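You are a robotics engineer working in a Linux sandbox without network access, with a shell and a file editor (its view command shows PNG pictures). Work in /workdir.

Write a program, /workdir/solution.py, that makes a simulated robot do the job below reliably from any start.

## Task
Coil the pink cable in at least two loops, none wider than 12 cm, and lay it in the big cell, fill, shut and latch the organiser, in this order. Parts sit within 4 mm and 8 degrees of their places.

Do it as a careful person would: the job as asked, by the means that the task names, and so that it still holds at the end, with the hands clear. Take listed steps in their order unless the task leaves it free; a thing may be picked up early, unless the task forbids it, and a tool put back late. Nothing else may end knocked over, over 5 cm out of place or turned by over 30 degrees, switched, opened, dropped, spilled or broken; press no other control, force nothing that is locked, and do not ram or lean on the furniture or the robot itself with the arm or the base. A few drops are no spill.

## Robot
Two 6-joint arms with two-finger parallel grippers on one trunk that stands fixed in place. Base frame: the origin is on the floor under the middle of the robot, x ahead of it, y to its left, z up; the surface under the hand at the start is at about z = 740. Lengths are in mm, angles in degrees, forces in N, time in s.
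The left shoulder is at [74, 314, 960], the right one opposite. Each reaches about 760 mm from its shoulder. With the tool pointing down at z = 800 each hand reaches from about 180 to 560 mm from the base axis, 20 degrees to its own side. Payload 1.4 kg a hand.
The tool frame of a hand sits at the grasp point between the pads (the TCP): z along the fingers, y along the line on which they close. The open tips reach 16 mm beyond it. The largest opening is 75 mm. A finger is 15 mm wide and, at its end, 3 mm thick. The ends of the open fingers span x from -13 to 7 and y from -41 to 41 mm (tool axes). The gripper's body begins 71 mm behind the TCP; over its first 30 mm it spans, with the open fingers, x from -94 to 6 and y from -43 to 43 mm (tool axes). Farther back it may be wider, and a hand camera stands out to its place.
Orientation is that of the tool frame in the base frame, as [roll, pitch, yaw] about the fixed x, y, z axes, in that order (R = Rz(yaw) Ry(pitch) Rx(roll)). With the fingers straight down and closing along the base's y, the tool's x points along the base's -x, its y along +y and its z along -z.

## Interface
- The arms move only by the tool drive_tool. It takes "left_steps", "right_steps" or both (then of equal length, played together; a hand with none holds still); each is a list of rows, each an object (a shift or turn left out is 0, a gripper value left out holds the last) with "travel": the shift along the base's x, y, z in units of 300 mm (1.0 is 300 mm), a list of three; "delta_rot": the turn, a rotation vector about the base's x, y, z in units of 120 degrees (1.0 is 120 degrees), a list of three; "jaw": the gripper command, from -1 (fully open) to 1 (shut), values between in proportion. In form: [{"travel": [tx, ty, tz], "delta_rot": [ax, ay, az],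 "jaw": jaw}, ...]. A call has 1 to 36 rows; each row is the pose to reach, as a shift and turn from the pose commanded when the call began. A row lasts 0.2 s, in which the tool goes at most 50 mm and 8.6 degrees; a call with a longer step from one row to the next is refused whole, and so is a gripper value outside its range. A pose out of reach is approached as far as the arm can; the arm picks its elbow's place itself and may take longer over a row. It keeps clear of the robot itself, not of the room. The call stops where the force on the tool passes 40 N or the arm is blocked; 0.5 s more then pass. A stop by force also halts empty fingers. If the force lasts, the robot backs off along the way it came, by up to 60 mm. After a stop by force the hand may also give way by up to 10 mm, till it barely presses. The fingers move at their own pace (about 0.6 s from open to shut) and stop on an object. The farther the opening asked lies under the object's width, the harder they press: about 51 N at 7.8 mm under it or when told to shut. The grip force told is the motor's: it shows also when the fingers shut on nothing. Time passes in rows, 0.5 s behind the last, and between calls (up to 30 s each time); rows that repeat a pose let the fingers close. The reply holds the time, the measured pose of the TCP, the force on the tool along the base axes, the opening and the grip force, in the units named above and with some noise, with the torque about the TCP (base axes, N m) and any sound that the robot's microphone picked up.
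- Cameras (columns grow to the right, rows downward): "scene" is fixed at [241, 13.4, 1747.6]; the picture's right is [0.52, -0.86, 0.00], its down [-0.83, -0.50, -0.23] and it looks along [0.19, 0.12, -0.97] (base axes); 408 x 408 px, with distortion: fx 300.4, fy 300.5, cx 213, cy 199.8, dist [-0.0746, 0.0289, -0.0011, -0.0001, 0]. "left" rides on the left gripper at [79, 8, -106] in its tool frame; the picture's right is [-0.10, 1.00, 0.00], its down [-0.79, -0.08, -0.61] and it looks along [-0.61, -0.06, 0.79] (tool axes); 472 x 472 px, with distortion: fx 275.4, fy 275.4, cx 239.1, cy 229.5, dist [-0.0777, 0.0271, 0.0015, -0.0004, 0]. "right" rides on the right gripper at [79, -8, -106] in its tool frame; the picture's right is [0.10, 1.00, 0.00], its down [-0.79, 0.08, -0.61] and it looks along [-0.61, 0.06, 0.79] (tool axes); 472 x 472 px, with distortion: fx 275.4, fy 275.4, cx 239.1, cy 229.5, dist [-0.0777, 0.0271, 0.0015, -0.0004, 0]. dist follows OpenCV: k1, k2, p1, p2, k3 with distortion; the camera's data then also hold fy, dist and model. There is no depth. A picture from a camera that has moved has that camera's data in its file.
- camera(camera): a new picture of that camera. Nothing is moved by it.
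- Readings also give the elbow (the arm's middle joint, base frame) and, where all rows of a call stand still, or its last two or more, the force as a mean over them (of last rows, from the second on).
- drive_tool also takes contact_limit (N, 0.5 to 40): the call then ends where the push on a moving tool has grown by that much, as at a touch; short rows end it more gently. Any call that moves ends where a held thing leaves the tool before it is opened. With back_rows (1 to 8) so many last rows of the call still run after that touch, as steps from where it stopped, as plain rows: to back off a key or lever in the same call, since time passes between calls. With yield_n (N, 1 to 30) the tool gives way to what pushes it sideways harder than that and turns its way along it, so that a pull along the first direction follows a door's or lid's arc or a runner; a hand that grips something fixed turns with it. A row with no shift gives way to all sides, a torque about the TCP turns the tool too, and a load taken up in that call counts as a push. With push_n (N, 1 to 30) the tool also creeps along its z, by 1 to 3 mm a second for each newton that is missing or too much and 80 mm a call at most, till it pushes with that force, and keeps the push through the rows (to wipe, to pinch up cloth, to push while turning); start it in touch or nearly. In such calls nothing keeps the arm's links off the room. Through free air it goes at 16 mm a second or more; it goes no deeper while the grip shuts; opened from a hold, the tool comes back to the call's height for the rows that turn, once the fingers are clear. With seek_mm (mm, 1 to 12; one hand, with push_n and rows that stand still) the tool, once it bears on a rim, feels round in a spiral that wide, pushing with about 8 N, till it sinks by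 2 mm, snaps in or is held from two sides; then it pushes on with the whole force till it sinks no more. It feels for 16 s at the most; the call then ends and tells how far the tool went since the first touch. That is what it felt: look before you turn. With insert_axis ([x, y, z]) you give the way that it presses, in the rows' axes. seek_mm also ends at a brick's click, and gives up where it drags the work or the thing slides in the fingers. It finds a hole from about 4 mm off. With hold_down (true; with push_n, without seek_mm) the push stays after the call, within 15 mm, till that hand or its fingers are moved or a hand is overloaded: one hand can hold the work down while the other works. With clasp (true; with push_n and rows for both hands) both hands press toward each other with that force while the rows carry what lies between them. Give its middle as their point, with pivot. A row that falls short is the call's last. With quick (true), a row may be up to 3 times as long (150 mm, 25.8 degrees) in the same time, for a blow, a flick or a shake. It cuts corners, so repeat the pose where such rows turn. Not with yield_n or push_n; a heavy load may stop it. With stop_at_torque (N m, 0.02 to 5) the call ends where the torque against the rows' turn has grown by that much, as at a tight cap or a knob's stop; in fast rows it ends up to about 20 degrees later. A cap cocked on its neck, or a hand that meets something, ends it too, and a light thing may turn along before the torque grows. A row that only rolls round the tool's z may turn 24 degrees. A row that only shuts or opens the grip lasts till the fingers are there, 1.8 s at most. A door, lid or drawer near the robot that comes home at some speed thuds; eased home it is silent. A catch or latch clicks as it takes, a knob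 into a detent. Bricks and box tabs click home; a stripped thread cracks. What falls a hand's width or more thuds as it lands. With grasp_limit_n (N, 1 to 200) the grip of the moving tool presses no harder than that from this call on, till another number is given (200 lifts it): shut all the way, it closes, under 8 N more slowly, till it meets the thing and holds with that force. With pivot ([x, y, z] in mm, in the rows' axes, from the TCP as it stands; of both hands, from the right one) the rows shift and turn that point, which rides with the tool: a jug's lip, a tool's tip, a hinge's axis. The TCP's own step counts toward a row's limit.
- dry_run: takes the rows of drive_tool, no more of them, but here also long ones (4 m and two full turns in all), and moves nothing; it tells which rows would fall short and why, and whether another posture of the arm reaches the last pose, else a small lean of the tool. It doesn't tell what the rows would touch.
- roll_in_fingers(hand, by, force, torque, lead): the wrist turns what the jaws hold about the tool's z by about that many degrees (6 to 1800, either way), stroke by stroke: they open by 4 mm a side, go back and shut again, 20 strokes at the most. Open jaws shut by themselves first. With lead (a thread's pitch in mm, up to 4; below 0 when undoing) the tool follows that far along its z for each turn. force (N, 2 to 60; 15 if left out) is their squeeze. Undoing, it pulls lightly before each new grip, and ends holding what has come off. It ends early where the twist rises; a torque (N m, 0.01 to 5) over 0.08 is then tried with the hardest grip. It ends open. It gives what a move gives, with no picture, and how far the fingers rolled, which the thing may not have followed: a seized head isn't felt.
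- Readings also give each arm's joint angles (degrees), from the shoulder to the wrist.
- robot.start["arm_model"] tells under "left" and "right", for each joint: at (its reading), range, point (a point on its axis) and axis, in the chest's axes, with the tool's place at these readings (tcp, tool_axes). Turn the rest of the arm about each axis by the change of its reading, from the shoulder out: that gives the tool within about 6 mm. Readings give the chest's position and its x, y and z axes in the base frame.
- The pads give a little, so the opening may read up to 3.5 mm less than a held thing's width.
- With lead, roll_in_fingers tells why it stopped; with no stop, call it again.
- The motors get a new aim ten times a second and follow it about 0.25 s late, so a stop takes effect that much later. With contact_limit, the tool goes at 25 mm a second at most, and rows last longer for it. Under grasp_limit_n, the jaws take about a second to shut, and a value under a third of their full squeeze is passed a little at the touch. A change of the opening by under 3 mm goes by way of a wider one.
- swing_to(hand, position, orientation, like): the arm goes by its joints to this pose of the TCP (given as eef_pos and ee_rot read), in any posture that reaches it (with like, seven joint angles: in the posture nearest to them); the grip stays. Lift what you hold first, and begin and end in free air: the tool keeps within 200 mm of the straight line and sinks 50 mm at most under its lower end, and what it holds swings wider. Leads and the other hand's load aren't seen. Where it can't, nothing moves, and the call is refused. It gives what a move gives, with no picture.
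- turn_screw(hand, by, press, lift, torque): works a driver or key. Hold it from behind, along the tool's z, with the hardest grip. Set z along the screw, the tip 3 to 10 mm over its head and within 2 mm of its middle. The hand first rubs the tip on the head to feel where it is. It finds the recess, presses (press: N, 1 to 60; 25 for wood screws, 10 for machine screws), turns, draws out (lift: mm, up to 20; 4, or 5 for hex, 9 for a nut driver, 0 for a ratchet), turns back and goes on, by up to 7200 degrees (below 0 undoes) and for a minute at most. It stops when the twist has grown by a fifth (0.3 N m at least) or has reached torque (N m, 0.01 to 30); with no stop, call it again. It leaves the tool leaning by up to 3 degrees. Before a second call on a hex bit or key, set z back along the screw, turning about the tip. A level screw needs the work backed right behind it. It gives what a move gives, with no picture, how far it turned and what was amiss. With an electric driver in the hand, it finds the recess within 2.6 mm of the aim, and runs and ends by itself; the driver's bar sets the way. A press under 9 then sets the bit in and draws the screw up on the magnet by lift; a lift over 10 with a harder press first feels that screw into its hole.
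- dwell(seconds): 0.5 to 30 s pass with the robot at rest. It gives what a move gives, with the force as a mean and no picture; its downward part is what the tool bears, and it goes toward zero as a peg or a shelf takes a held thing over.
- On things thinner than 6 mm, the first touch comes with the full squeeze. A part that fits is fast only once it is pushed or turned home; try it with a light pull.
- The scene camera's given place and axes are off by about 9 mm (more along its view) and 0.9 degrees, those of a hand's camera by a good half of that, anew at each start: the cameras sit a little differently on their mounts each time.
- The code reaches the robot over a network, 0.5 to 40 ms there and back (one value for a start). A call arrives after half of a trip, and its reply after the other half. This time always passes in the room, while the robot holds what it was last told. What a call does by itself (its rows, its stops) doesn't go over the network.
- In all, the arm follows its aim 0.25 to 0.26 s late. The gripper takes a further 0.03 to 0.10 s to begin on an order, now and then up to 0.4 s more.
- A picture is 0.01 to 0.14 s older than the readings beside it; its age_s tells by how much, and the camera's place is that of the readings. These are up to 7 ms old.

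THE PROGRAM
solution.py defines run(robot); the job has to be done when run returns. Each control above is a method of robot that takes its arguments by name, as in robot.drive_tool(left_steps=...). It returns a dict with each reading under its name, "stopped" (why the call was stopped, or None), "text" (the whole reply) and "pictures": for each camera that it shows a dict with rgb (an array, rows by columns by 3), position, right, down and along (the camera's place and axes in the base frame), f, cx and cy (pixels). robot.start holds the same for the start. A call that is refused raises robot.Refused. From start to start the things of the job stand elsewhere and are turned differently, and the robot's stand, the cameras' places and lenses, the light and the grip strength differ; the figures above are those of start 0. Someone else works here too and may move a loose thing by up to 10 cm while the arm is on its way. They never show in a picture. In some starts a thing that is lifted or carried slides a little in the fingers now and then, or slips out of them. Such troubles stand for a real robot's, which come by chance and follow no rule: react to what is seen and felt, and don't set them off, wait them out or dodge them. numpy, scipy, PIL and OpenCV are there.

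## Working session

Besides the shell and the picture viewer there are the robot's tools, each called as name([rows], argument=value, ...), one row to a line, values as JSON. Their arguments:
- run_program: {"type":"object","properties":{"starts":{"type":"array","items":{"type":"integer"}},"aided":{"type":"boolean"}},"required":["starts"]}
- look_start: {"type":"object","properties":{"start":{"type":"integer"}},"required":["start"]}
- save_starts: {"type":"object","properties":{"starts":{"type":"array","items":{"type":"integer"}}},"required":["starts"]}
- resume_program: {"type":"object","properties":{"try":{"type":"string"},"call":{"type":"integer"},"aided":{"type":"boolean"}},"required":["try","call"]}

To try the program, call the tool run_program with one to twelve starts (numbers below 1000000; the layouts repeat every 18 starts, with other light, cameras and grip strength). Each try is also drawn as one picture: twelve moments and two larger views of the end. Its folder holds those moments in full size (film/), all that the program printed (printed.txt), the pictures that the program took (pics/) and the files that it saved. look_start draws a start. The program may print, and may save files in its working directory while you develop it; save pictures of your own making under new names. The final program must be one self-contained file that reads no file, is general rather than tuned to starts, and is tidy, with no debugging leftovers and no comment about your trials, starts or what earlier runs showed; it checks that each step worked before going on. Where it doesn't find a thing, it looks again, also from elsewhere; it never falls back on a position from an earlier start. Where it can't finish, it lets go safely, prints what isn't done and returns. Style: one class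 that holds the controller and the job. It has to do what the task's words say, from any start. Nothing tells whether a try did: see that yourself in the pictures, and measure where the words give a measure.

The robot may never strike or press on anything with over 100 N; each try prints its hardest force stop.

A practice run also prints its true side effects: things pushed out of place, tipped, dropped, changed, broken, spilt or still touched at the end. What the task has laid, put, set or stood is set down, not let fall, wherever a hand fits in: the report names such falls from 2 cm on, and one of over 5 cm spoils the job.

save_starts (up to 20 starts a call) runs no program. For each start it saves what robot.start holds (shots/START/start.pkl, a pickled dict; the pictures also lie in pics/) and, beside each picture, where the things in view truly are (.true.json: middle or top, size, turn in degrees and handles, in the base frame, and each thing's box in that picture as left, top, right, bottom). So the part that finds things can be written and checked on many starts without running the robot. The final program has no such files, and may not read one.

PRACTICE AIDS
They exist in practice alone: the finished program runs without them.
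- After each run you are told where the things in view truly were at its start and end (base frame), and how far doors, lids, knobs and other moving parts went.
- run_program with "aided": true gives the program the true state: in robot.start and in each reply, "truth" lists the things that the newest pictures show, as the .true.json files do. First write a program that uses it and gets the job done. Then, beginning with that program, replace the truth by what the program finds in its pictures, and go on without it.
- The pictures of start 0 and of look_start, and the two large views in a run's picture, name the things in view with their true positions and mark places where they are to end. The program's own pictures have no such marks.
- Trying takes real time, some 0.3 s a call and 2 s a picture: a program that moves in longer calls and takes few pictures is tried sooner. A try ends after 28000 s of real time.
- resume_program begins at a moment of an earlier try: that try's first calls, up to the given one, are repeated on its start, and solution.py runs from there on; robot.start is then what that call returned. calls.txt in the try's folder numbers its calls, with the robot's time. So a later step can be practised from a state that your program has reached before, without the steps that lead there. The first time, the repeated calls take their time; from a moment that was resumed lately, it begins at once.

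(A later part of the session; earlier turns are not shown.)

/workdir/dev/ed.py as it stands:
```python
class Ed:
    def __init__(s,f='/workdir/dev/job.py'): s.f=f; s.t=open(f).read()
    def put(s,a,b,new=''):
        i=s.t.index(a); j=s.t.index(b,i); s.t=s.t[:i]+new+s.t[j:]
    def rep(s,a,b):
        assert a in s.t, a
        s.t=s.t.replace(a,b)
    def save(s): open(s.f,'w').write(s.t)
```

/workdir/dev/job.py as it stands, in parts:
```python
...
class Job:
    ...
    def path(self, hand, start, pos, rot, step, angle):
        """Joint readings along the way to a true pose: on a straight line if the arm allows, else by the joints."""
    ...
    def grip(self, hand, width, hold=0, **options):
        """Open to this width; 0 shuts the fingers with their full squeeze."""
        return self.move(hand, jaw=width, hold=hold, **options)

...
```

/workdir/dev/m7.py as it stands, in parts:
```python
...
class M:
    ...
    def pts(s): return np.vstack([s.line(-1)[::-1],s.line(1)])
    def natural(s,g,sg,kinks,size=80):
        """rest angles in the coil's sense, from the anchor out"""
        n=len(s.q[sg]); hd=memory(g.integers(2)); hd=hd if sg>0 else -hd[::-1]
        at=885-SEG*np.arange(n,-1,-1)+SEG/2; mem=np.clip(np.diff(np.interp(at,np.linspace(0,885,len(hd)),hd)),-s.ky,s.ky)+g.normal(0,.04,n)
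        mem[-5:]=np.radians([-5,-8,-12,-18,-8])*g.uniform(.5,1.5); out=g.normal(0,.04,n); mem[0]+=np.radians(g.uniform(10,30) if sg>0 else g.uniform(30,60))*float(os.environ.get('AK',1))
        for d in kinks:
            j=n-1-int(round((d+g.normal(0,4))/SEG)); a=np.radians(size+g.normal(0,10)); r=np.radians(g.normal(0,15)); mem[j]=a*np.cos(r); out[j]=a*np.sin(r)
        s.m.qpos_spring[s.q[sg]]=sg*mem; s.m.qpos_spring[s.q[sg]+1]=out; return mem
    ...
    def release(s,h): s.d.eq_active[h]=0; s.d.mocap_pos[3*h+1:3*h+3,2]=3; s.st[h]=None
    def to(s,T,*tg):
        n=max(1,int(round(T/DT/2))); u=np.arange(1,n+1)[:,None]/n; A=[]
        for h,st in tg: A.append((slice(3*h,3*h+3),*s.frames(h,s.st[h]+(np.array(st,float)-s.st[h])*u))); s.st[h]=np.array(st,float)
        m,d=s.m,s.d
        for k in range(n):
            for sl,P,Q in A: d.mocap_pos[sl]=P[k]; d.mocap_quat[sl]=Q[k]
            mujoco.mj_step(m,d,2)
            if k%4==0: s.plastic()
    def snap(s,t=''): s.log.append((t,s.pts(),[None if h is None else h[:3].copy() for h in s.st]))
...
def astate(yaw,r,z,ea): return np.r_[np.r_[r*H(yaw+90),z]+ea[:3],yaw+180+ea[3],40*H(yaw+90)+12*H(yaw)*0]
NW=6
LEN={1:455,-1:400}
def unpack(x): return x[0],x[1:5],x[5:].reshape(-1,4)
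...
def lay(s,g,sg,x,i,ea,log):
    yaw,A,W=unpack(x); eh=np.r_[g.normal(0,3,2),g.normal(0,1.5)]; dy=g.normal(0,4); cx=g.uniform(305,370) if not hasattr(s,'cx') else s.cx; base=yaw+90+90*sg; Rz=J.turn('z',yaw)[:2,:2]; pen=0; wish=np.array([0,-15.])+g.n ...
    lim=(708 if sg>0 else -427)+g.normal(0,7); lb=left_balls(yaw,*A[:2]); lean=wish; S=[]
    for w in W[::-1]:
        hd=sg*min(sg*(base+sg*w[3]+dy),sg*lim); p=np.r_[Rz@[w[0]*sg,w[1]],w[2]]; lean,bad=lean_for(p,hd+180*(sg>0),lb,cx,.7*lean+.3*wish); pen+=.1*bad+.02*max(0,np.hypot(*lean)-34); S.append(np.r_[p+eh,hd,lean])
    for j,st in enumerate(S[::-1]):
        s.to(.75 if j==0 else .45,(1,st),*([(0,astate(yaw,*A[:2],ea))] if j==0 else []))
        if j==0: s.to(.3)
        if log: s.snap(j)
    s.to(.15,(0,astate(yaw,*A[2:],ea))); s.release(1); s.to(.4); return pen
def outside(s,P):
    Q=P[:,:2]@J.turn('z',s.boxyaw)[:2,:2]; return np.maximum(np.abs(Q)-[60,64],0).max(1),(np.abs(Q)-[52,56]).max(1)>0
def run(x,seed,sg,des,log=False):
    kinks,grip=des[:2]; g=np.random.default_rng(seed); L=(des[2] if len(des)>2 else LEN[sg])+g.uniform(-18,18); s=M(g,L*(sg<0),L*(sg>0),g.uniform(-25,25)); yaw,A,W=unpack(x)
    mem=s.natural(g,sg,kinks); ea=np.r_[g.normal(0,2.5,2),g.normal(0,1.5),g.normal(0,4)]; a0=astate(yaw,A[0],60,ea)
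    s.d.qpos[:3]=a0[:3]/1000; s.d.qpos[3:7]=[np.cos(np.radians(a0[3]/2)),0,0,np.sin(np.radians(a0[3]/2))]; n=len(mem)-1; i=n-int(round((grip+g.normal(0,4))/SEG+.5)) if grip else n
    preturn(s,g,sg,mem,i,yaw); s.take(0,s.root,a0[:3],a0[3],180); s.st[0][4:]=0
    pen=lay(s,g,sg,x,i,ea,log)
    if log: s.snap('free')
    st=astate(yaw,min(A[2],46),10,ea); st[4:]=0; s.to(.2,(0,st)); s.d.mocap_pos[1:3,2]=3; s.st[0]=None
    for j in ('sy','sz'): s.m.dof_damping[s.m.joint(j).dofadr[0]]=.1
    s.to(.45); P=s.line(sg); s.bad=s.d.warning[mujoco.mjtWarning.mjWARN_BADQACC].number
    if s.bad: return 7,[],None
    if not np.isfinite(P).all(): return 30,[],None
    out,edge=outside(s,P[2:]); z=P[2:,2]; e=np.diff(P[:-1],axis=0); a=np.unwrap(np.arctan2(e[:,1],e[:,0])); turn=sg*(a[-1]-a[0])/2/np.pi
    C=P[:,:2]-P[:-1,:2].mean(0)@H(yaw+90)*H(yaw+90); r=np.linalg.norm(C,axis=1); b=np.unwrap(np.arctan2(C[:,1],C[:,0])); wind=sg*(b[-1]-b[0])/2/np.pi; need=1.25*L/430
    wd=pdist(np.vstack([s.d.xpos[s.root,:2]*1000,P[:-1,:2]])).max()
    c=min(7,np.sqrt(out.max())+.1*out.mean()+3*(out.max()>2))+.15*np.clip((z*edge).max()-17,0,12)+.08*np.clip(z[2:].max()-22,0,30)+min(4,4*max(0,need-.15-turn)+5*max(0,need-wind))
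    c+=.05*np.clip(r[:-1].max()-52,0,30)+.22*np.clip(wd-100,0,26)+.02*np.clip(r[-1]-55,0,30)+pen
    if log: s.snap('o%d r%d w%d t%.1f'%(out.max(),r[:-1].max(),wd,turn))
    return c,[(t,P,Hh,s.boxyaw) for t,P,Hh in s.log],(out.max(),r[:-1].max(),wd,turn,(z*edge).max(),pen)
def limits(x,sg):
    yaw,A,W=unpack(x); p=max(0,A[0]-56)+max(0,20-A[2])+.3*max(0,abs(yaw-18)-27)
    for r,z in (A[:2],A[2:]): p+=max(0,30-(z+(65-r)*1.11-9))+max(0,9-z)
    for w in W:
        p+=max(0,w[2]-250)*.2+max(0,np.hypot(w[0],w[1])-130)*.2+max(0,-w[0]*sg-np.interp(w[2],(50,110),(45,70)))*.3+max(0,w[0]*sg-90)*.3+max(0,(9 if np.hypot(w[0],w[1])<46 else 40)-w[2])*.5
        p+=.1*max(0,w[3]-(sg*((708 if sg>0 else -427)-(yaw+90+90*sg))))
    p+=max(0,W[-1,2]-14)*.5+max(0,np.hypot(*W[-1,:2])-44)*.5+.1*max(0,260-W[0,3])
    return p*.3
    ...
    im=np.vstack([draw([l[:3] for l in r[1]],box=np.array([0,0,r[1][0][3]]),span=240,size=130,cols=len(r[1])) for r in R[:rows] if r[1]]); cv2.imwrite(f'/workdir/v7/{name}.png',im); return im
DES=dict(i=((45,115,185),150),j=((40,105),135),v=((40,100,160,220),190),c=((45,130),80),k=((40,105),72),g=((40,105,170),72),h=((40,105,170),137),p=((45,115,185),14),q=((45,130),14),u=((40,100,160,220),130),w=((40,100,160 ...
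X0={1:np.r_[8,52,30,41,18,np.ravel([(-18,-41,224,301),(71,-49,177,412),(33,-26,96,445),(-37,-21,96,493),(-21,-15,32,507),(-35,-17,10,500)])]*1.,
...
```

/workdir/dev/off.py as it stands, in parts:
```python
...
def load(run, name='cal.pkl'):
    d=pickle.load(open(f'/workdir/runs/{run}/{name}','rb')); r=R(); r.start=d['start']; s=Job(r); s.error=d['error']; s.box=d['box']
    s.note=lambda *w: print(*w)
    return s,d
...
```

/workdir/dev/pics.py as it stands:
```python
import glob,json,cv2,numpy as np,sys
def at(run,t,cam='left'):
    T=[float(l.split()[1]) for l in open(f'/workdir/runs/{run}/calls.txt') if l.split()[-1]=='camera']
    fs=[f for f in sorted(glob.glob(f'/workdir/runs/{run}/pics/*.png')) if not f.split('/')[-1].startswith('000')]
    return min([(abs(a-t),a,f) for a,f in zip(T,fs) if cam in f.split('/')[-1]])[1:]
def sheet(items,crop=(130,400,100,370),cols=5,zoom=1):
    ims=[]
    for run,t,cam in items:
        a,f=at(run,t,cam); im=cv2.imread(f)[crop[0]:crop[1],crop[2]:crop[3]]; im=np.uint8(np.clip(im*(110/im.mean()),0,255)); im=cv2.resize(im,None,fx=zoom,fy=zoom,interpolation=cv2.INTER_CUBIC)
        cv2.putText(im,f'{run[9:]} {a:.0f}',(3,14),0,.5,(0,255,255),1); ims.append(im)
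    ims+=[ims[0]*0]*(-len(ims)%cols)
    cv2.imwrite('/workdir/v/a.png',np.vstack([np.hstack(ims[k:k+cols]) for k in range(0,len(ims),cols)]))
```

View /workdir/v/a.png

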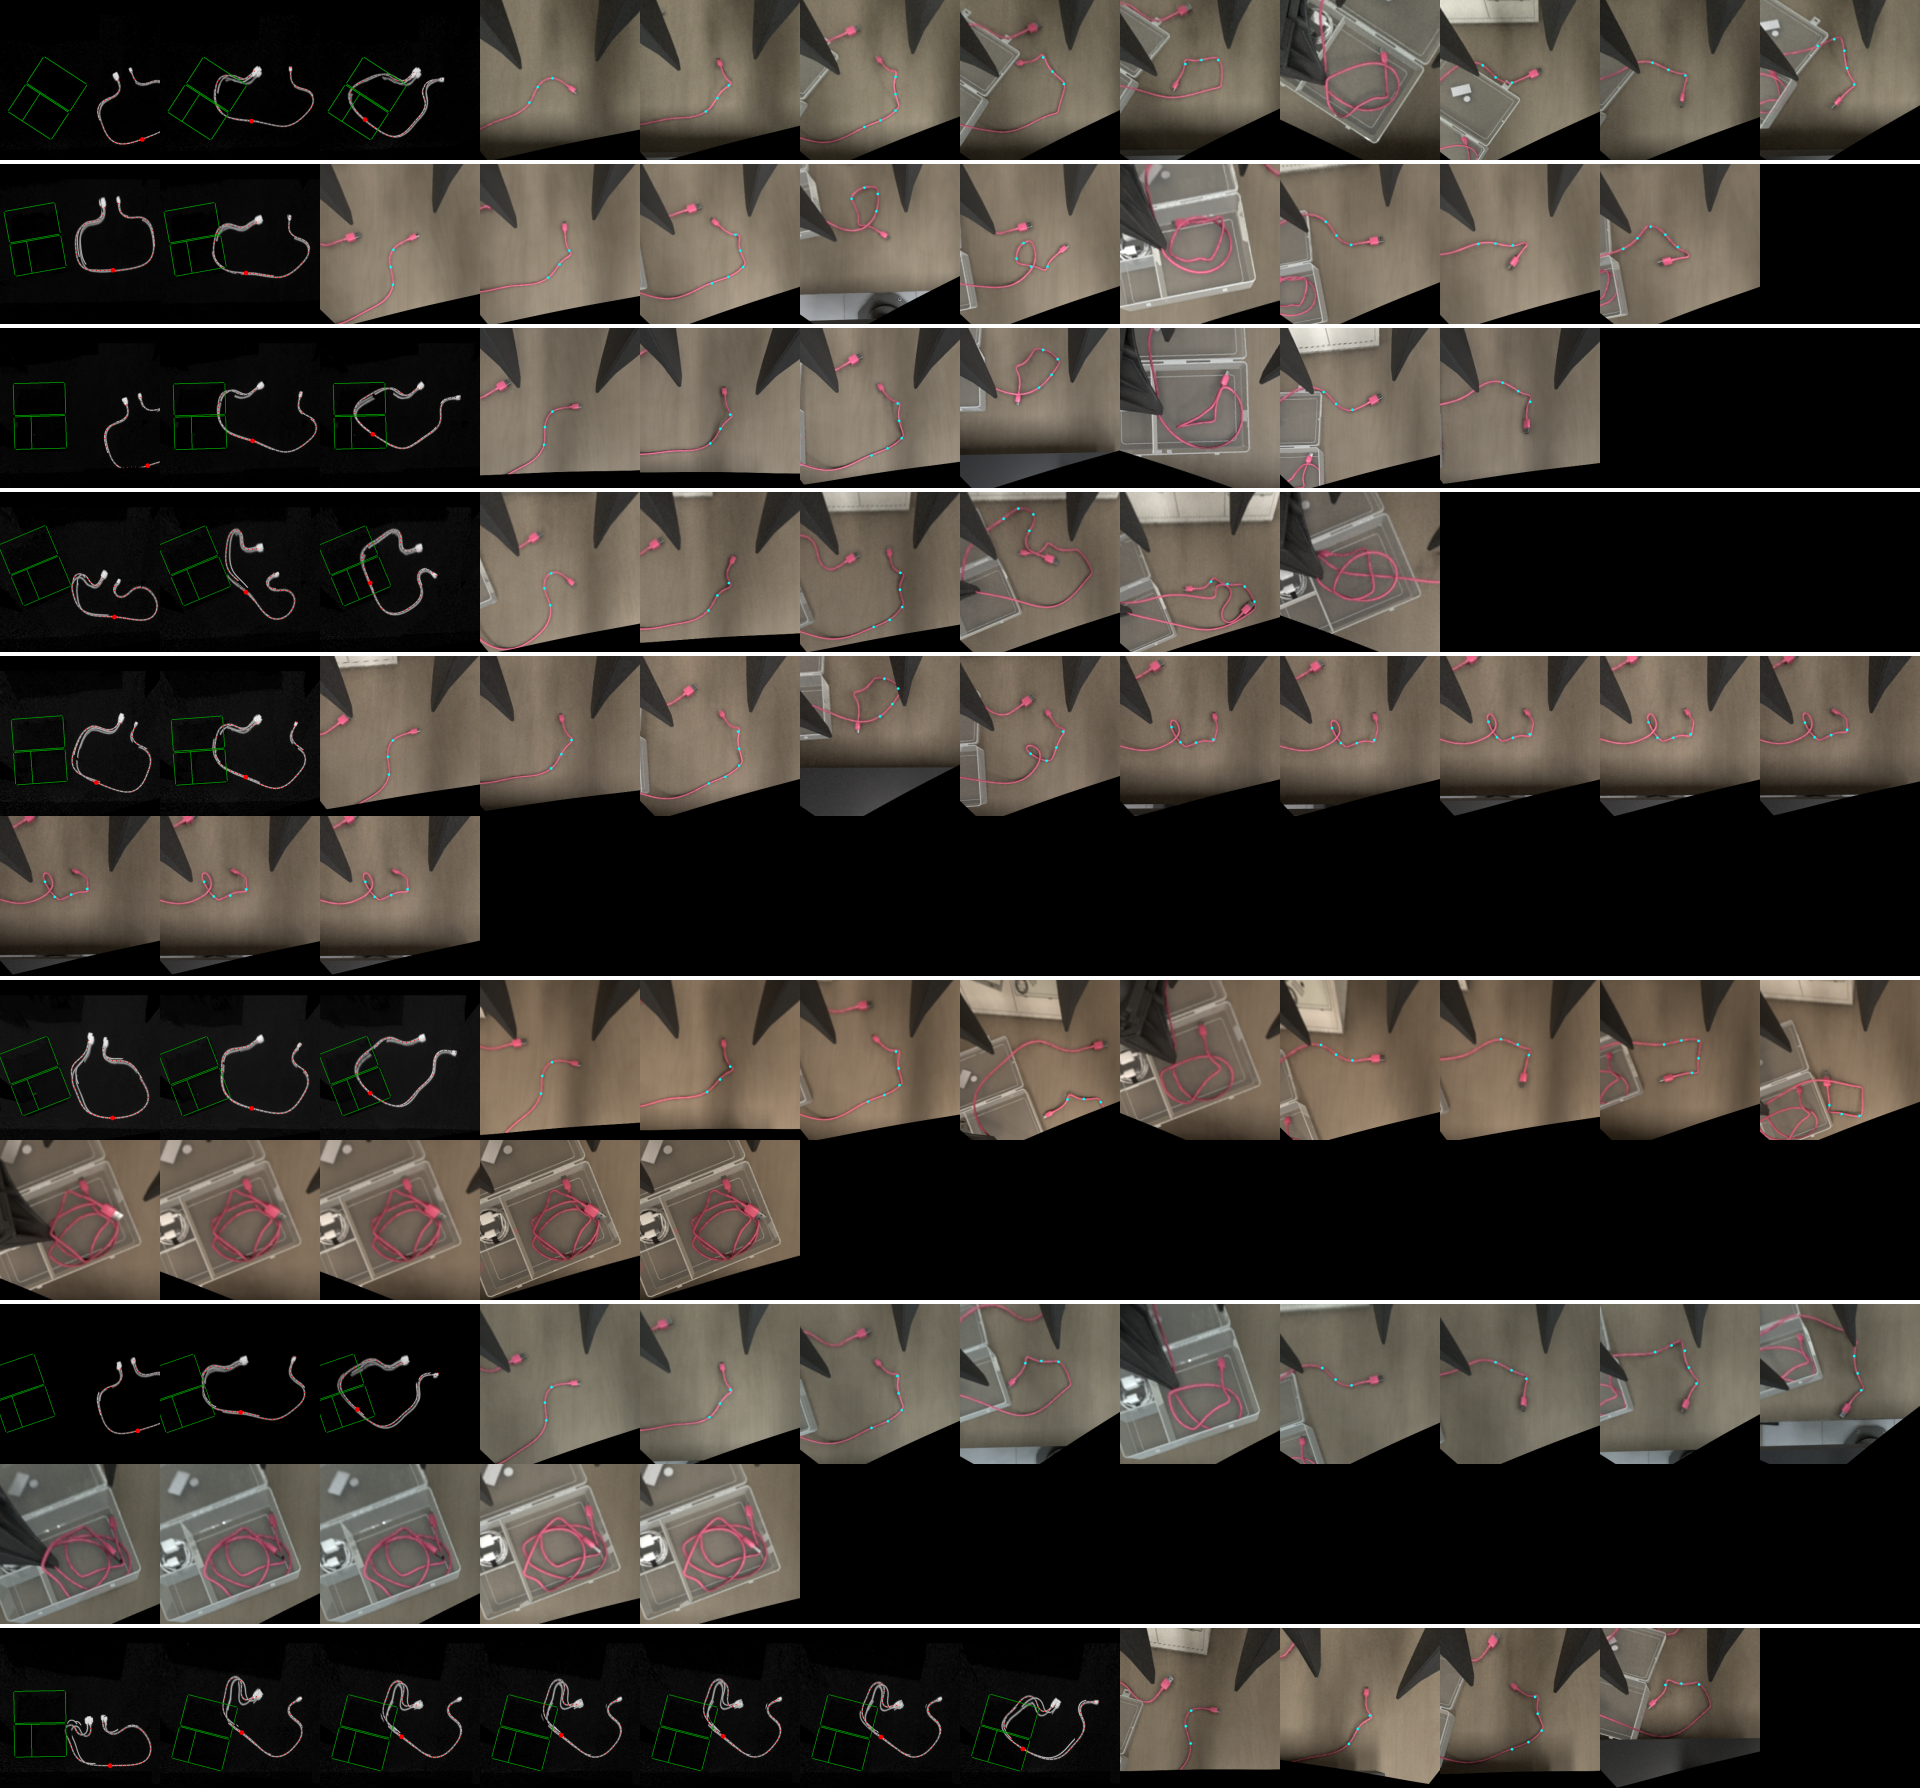

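```bash
cd /workdir; cat v7/log2.txt | grep -v -e WARN -e '^$' | tail -3; pkill -f m7.py; python - <<'Q'
import sys; sys.path.insert(0,'dev')
from ed import Ed
e=Ed('/workdir/dev/m7.py')
e.rep("def run(x,seed,sg,des,log=False):","def run(x,seed,sg,des,log=False,sq=None):")
e.rep("    st=astate(yaw,min(A[2],46),10,ea); st[4:]=0;","""    if sq is not None:
        for r_,dy_ in sq:
            st=astate(yaw,r_,10,ea); st[4:]=0; st[3]+=dy_; s.to(.35,(0,st))
            if log: s.snap('sq')
    st=astate(yaw,min(A[2],46) if sq is None else sq[-1][0],10,ea); st[4:]=0;""")
e.save()
Q
cat > v/sq.py <<'Q'
import sys; sys.path.insert(0,'/workdir/dev')
from m7 import *
with Pool(2) as pool:
    for name in sys.argv[1].split(','):
        sg=1 if name[0]=='B' else -1; x=pickle.load(open(f'v7/{name}.pkl','rb'))
        for sq in eval(sys.argv[2]):
            R=pool.starmap(run,[(x,k,sg,DES[name[1]],False,sq) for k in range(100,124)]); T=np.array([r[2] for r in R if r[2] is not None])
            print(name,sq,'in',np.sum(T[:,0]<2),'r',np.percentile(T[:,1],[50,90]).round(),'w',np.percentile(T[:,2],[10,50,90]).round(),'zedge',np.percentile(T[:,4],[50,90]).round(),flush=True)
Q
export OMP_NUM_THREADS=1 OPENBLAS_NUM_THREADS=1; time python v/sq.py Bk,Ak "[[(46,0)],[(20,0)],[(0,0),(30,0)],[(-20,0),(25,0)]]" 2>&1 | grep -v -e WARN -e '^$'
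```

```text
Ag cost 5.31 in 36/40 low 35 | r [56. 62. 75.] w [100. 112. 123.] turn [1.12 1.24 1.34] pen 0.0 lim 0.0
    [27, 51, 27, 46, 22] [[11, -97, 249, 263], [37, -34, 191, 320], [38, -43, 82, 421], [-3, 35, 95, 439], [-31, 16, 19, 455], [-36, 0, 10, 453]]
Bg median 7.2 6.1 4.8 8.4 8.5 5.0
Bk [(46, 0)] in 23 r [63. 69.] w [111. 116. 120.] zedge [ 8. 12.]
Bk [(20, 0)] in 23 r [63. 73.] w [102. 111. 122.] zedge [ 8. 11.]
Bk [(0, 0), (30, 0)] in 23 r [62. 69.] w [100. 108. 121.] zedge [ 8. 13.]
Bk [(-20, 0), (25, 0)] in 23 r [66. 70.] w [104. 110. 124.] zedge [ 8. 12.]
Ak [(46, 0)] in 18 r [62. 71.] w [105. 116. 126.] zedge [11. 33.]
Ak [(20, 0)] in 20 r [62. 68.] w [105. 118. 127.] zedge [11. 32.]
Ak [(0, 0), (30, 0)] in 17 r [62. 70.] w [101. 117. 128.] zedge [12. 33.]
Ak [(-20, 0), (25, 0)] in 19 r [64. 71.] w [104. 121. 131.] zedge [12. 33.]
real	0m58.447s
user	1m52.250s
sys	0m0.100s
```

```bash
cd /workdir; export OMP_NUM_THREADS=1 OPENBLAS_NUM_THREADS=1; (S=0.6 nohup nice python dev/m7.py 24 Bh > v7/log3.txt 2>&1 &)
for n in 27 36 40; do grep -B3 -m1 'no tail' runs/071_start$n/log.txt | cut -c1-90; done; python - <<'Q'
import sys; sys.path.insert(0,'dev')
from pics import *
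sheet([('071_start27',t,'right') for t in (409,411,413,415)]+[('071_start36',t,'right') for t in (305,307,309,311)]+[('071_start40',t,'right') for t in (323,325,327,329)]+[('071_start47',t,'right') for t in (274,276,278,280)],crop=(0,400,0,472),cols=4,zoom=1)
Q
```

```text
399.0 sweep [] (70, 0, 0) (-12, 0, 0)
402.7 sweep [] (-2, 0, 0) (-2, 0, 0)
409.0 relocate 22 196 [-2.2  6.6  3. ] -0.9
425.8 no tail
296.7 taut 382 396
296.7 sweep [] (70, 0, 0) (-28, 0, 0)
301.1 sweep [] (-18, 0, 0) (-18, 0, 0)
319.6 no tail
314.6 taut 397 398
314.6 sweep [] (70, 0, 0) (-12, 0, 0)
318.3 sweep [] (-2, 0, 0) (-2, 0, 0)
337.9 no tail
```

View /workdir/v/a.png

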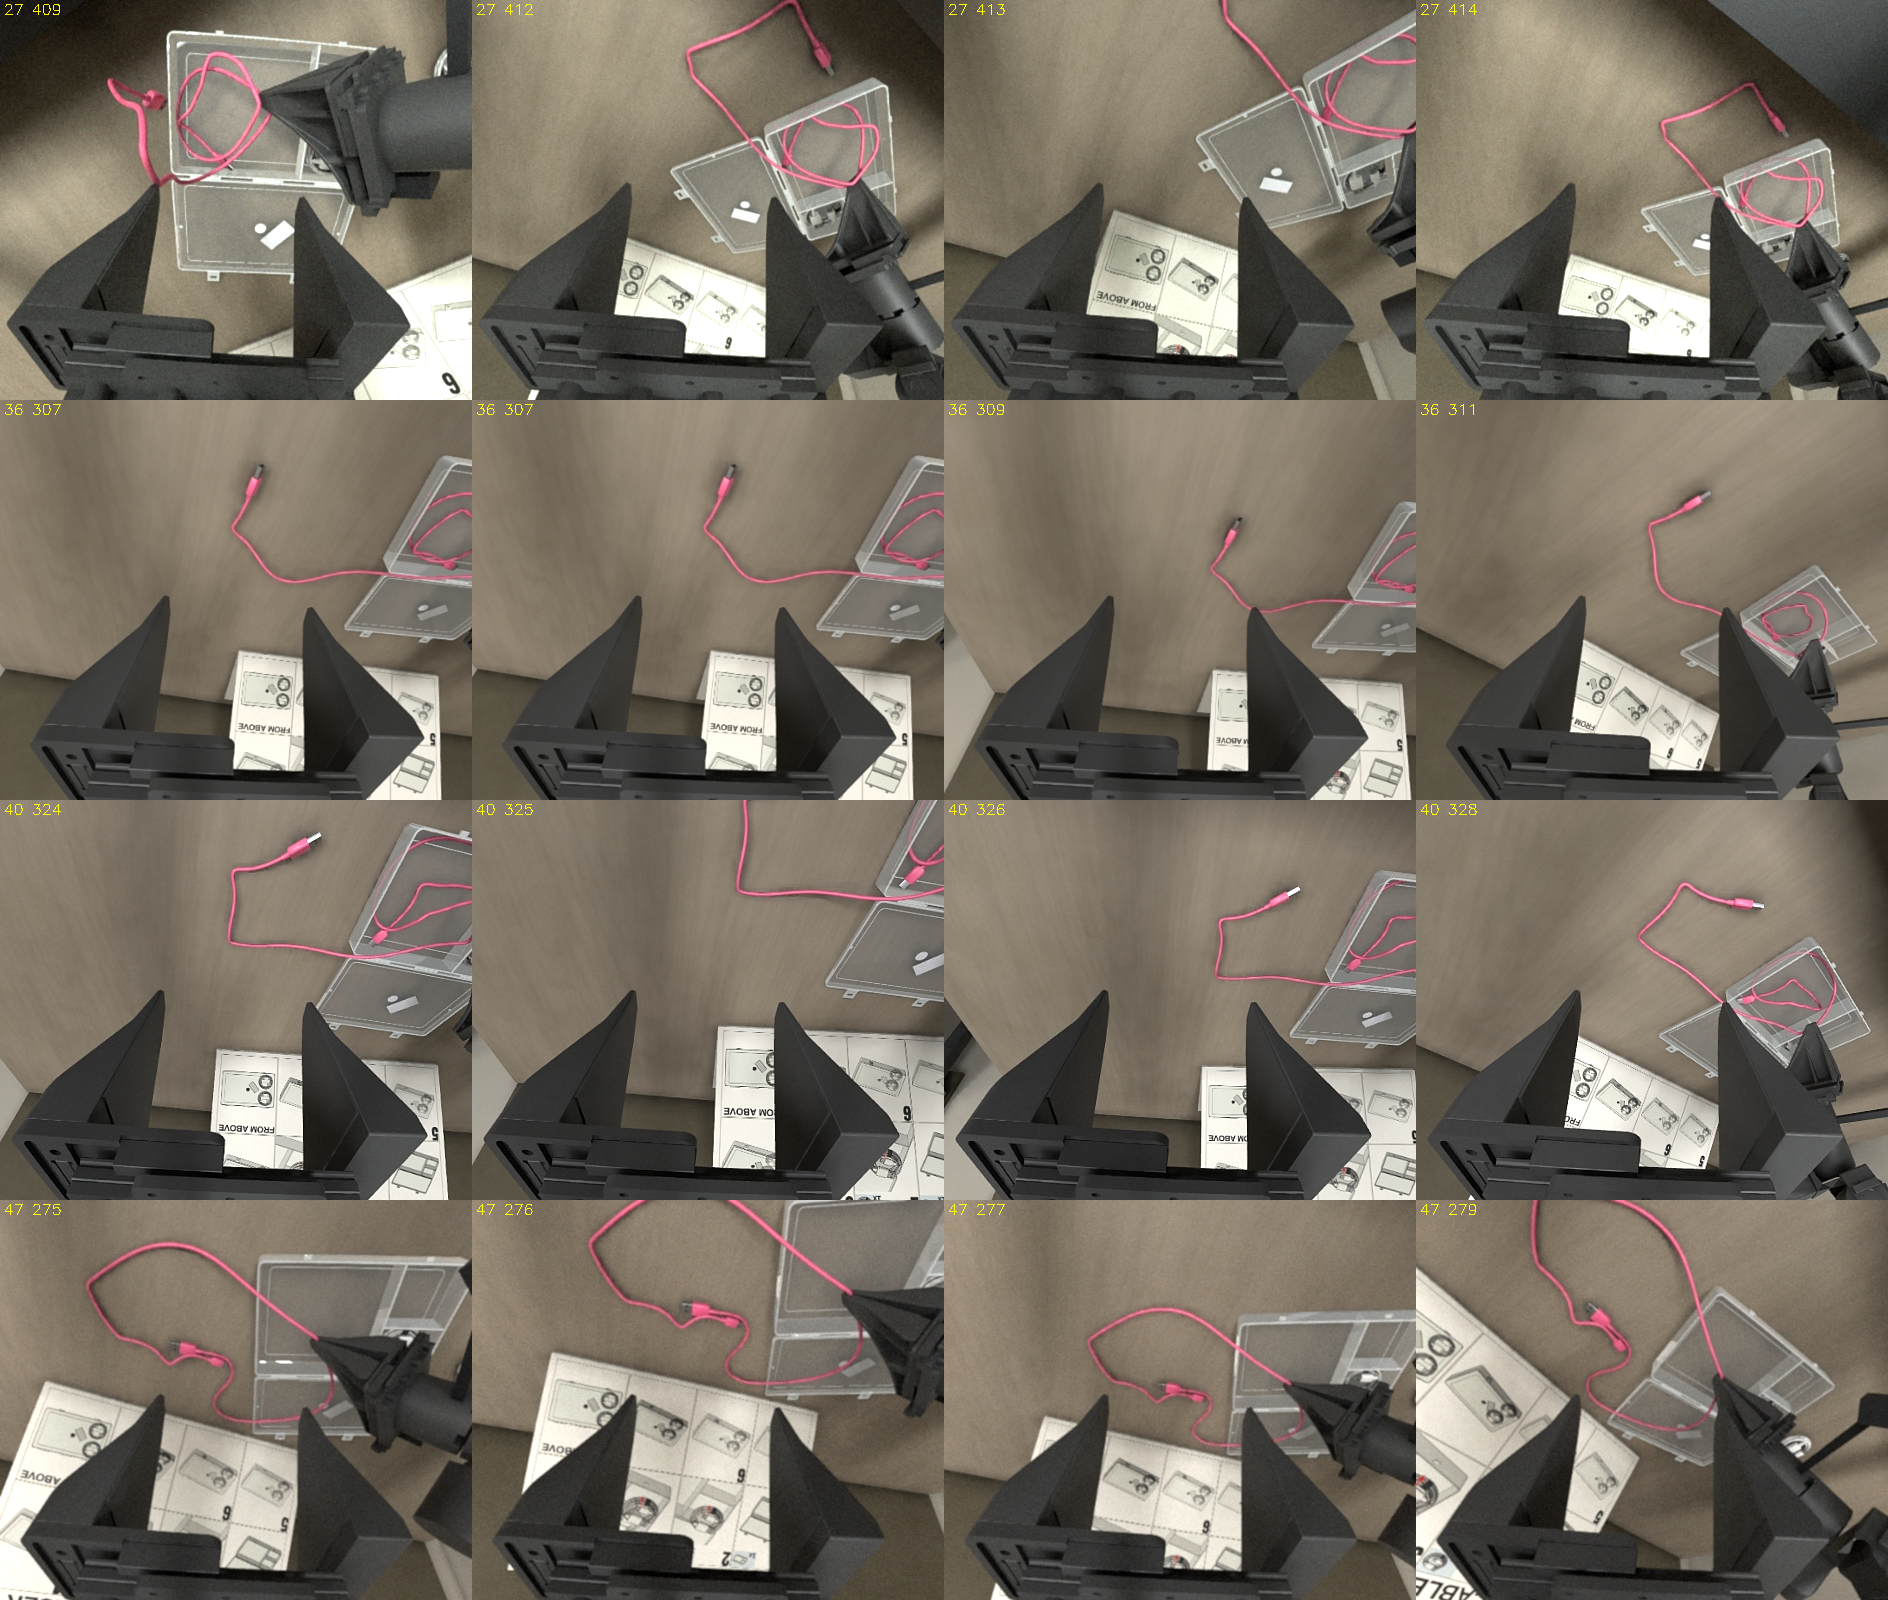

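```bash
cd /workdir; pkill -f m7.py; python - <<'Q'
import sys; sys.path.insert(0,'dev')
from ed import Ed
e=Ed('/workdir/dev/m7.py')
e.rep("LEN={1:455,-1:400}","LEN={1:437,-1:418}")
e.rep("    s.to(.15,(0,astate(yaw,*A[2:],ea))); s.release(1); s.to(.4); return pen","    s.to(.15,(0,astate(yaw,min(52,max(A[2],W[-1,1]+np.sqrt(max(0,58**2-W[-1,0]**2)))),20,ea))); s.release(1); s.to(.25); s.to(.2,(0,astate(yaw,*A[2:],ea))); return pen")
e.rep(".3*max(0,abs(yaw-18)-27)",".5*max(0,abs(yaw-22)-20)")
e.rep("h=((40,105,170),137)","h=((45,107,169),136)")
e.rep("def natural(s,g,sg,kinks,size=80)","def natural(s,g,sg,kinks,size=77)")
e.save()
Q
export OMP_NUM_THREADS=1 OPENBLAS_NUM_THREADS=1; (S=0.6 nohup nice python dev/m7.py 16 Bh,Ah,Bh,Ah > v7/log3.txt 2>&1 &)
sed -n '/CAL/,/STATE/p' runs/071_start32/log.txt | grep -v -e 'sweep \[\]' | sed 's/, /,/g; s/  */ /g; s/array//g; s/\.[0-9]\{4,\}//g' | cut -c1-100
```

```text
37.8 CAL {}
68.6 room 32 5
87.1 relocate 32 246 [-4.8 -0.9 -0.8] 2.1
90.3 room 8 0
107.5 relocate 31 237 [-3.4 -2.1 -0.6] 2.1
110.9 room 0 0
118.7 relocate 31 234 [-0.3 1.6 0.4] 1.3
118.7 cable [ 382. -255.] 6 16 8 1
120.7 own 1 [ 83. -217.] 11.2 0.1 3.2
122.1 grip [ 387.4 -308.9 744. ] 5 (4,0,4)
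136.3 grip [ 382.7 -248.3 744. ] 6 (5,0,5)
164.0 relocate 31 273 [-40.9 -0.7 -15.4] 0.8
164.0 cable [ 484. -290.] -54 19 0 1
165.7 left grip None
180.2 grip [ 486.4 -286.4 744. ] -53 (-53,0,-53)
211.4 relocate 31 273 [-0.4 0.1 -0. ] 0.4
211.4 cable [ 445. -291.] -74 17 0 1
213.3 left grip None
226.9 grip [ 447.7 -288.8 744. ] -74 (-73,0,-73)
259.3 relocate 31 270 [-0.1 0.4 0.1] 0.5
259.3 cable [ 449. -291.] -74 18 0 1
261.2 left grip None
277.9 grip [ 450.9 -289.5 744. ] -74 (-74,0,-74)
310.1 relocate 32 271 [-0. -0.2 -0.1] 0.3
310.1 cable [ 448. -290.] -75 18 0 1
312.0 left grip None
329.6 grip [ 450.8 -288.8 744. ] -75 (-75,0,-75)
361.9 relocate 31 275 [ 0.2 -0.1 0. ] 0.7
361.9 cable [ 445. -292.] -70 18 0 1
363.8 left grip (-104,([145.5,-51.6]),([ 6.,-9.,24.]))
379.1 strand right [ 408.9 -143.6] 6 0.65 [ 408.3 -140.7 750.5]
383.0 line up -1 0.65
389.7 holds left 11.7 28 1.4 54.9
404.9 relocate 33 279 [ 0.2 -7.4 -1.7] 0.3
404.9 cable [ 453. -288.] -35 18 0 1
406.8 left grip (0,([ 17.1,-41. ]),([ 56., 56.,-12.]))
413.0 strand right [ 280.6 -140.4] 56 0.69 [ 280.6 -140.4 768. ]
416.8 line up -1 0.7
421.9 holds left 12.0 91 1.7 55.3
426.3 own -1 [ 198. -185.] 17.4 0.8 5.3
427.5 grip [ 462. -286.4 744. ] -33 (-32,12,-32)
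440.5 STATE {'lengths': {-1: 400.0,1: 455.0}}
```

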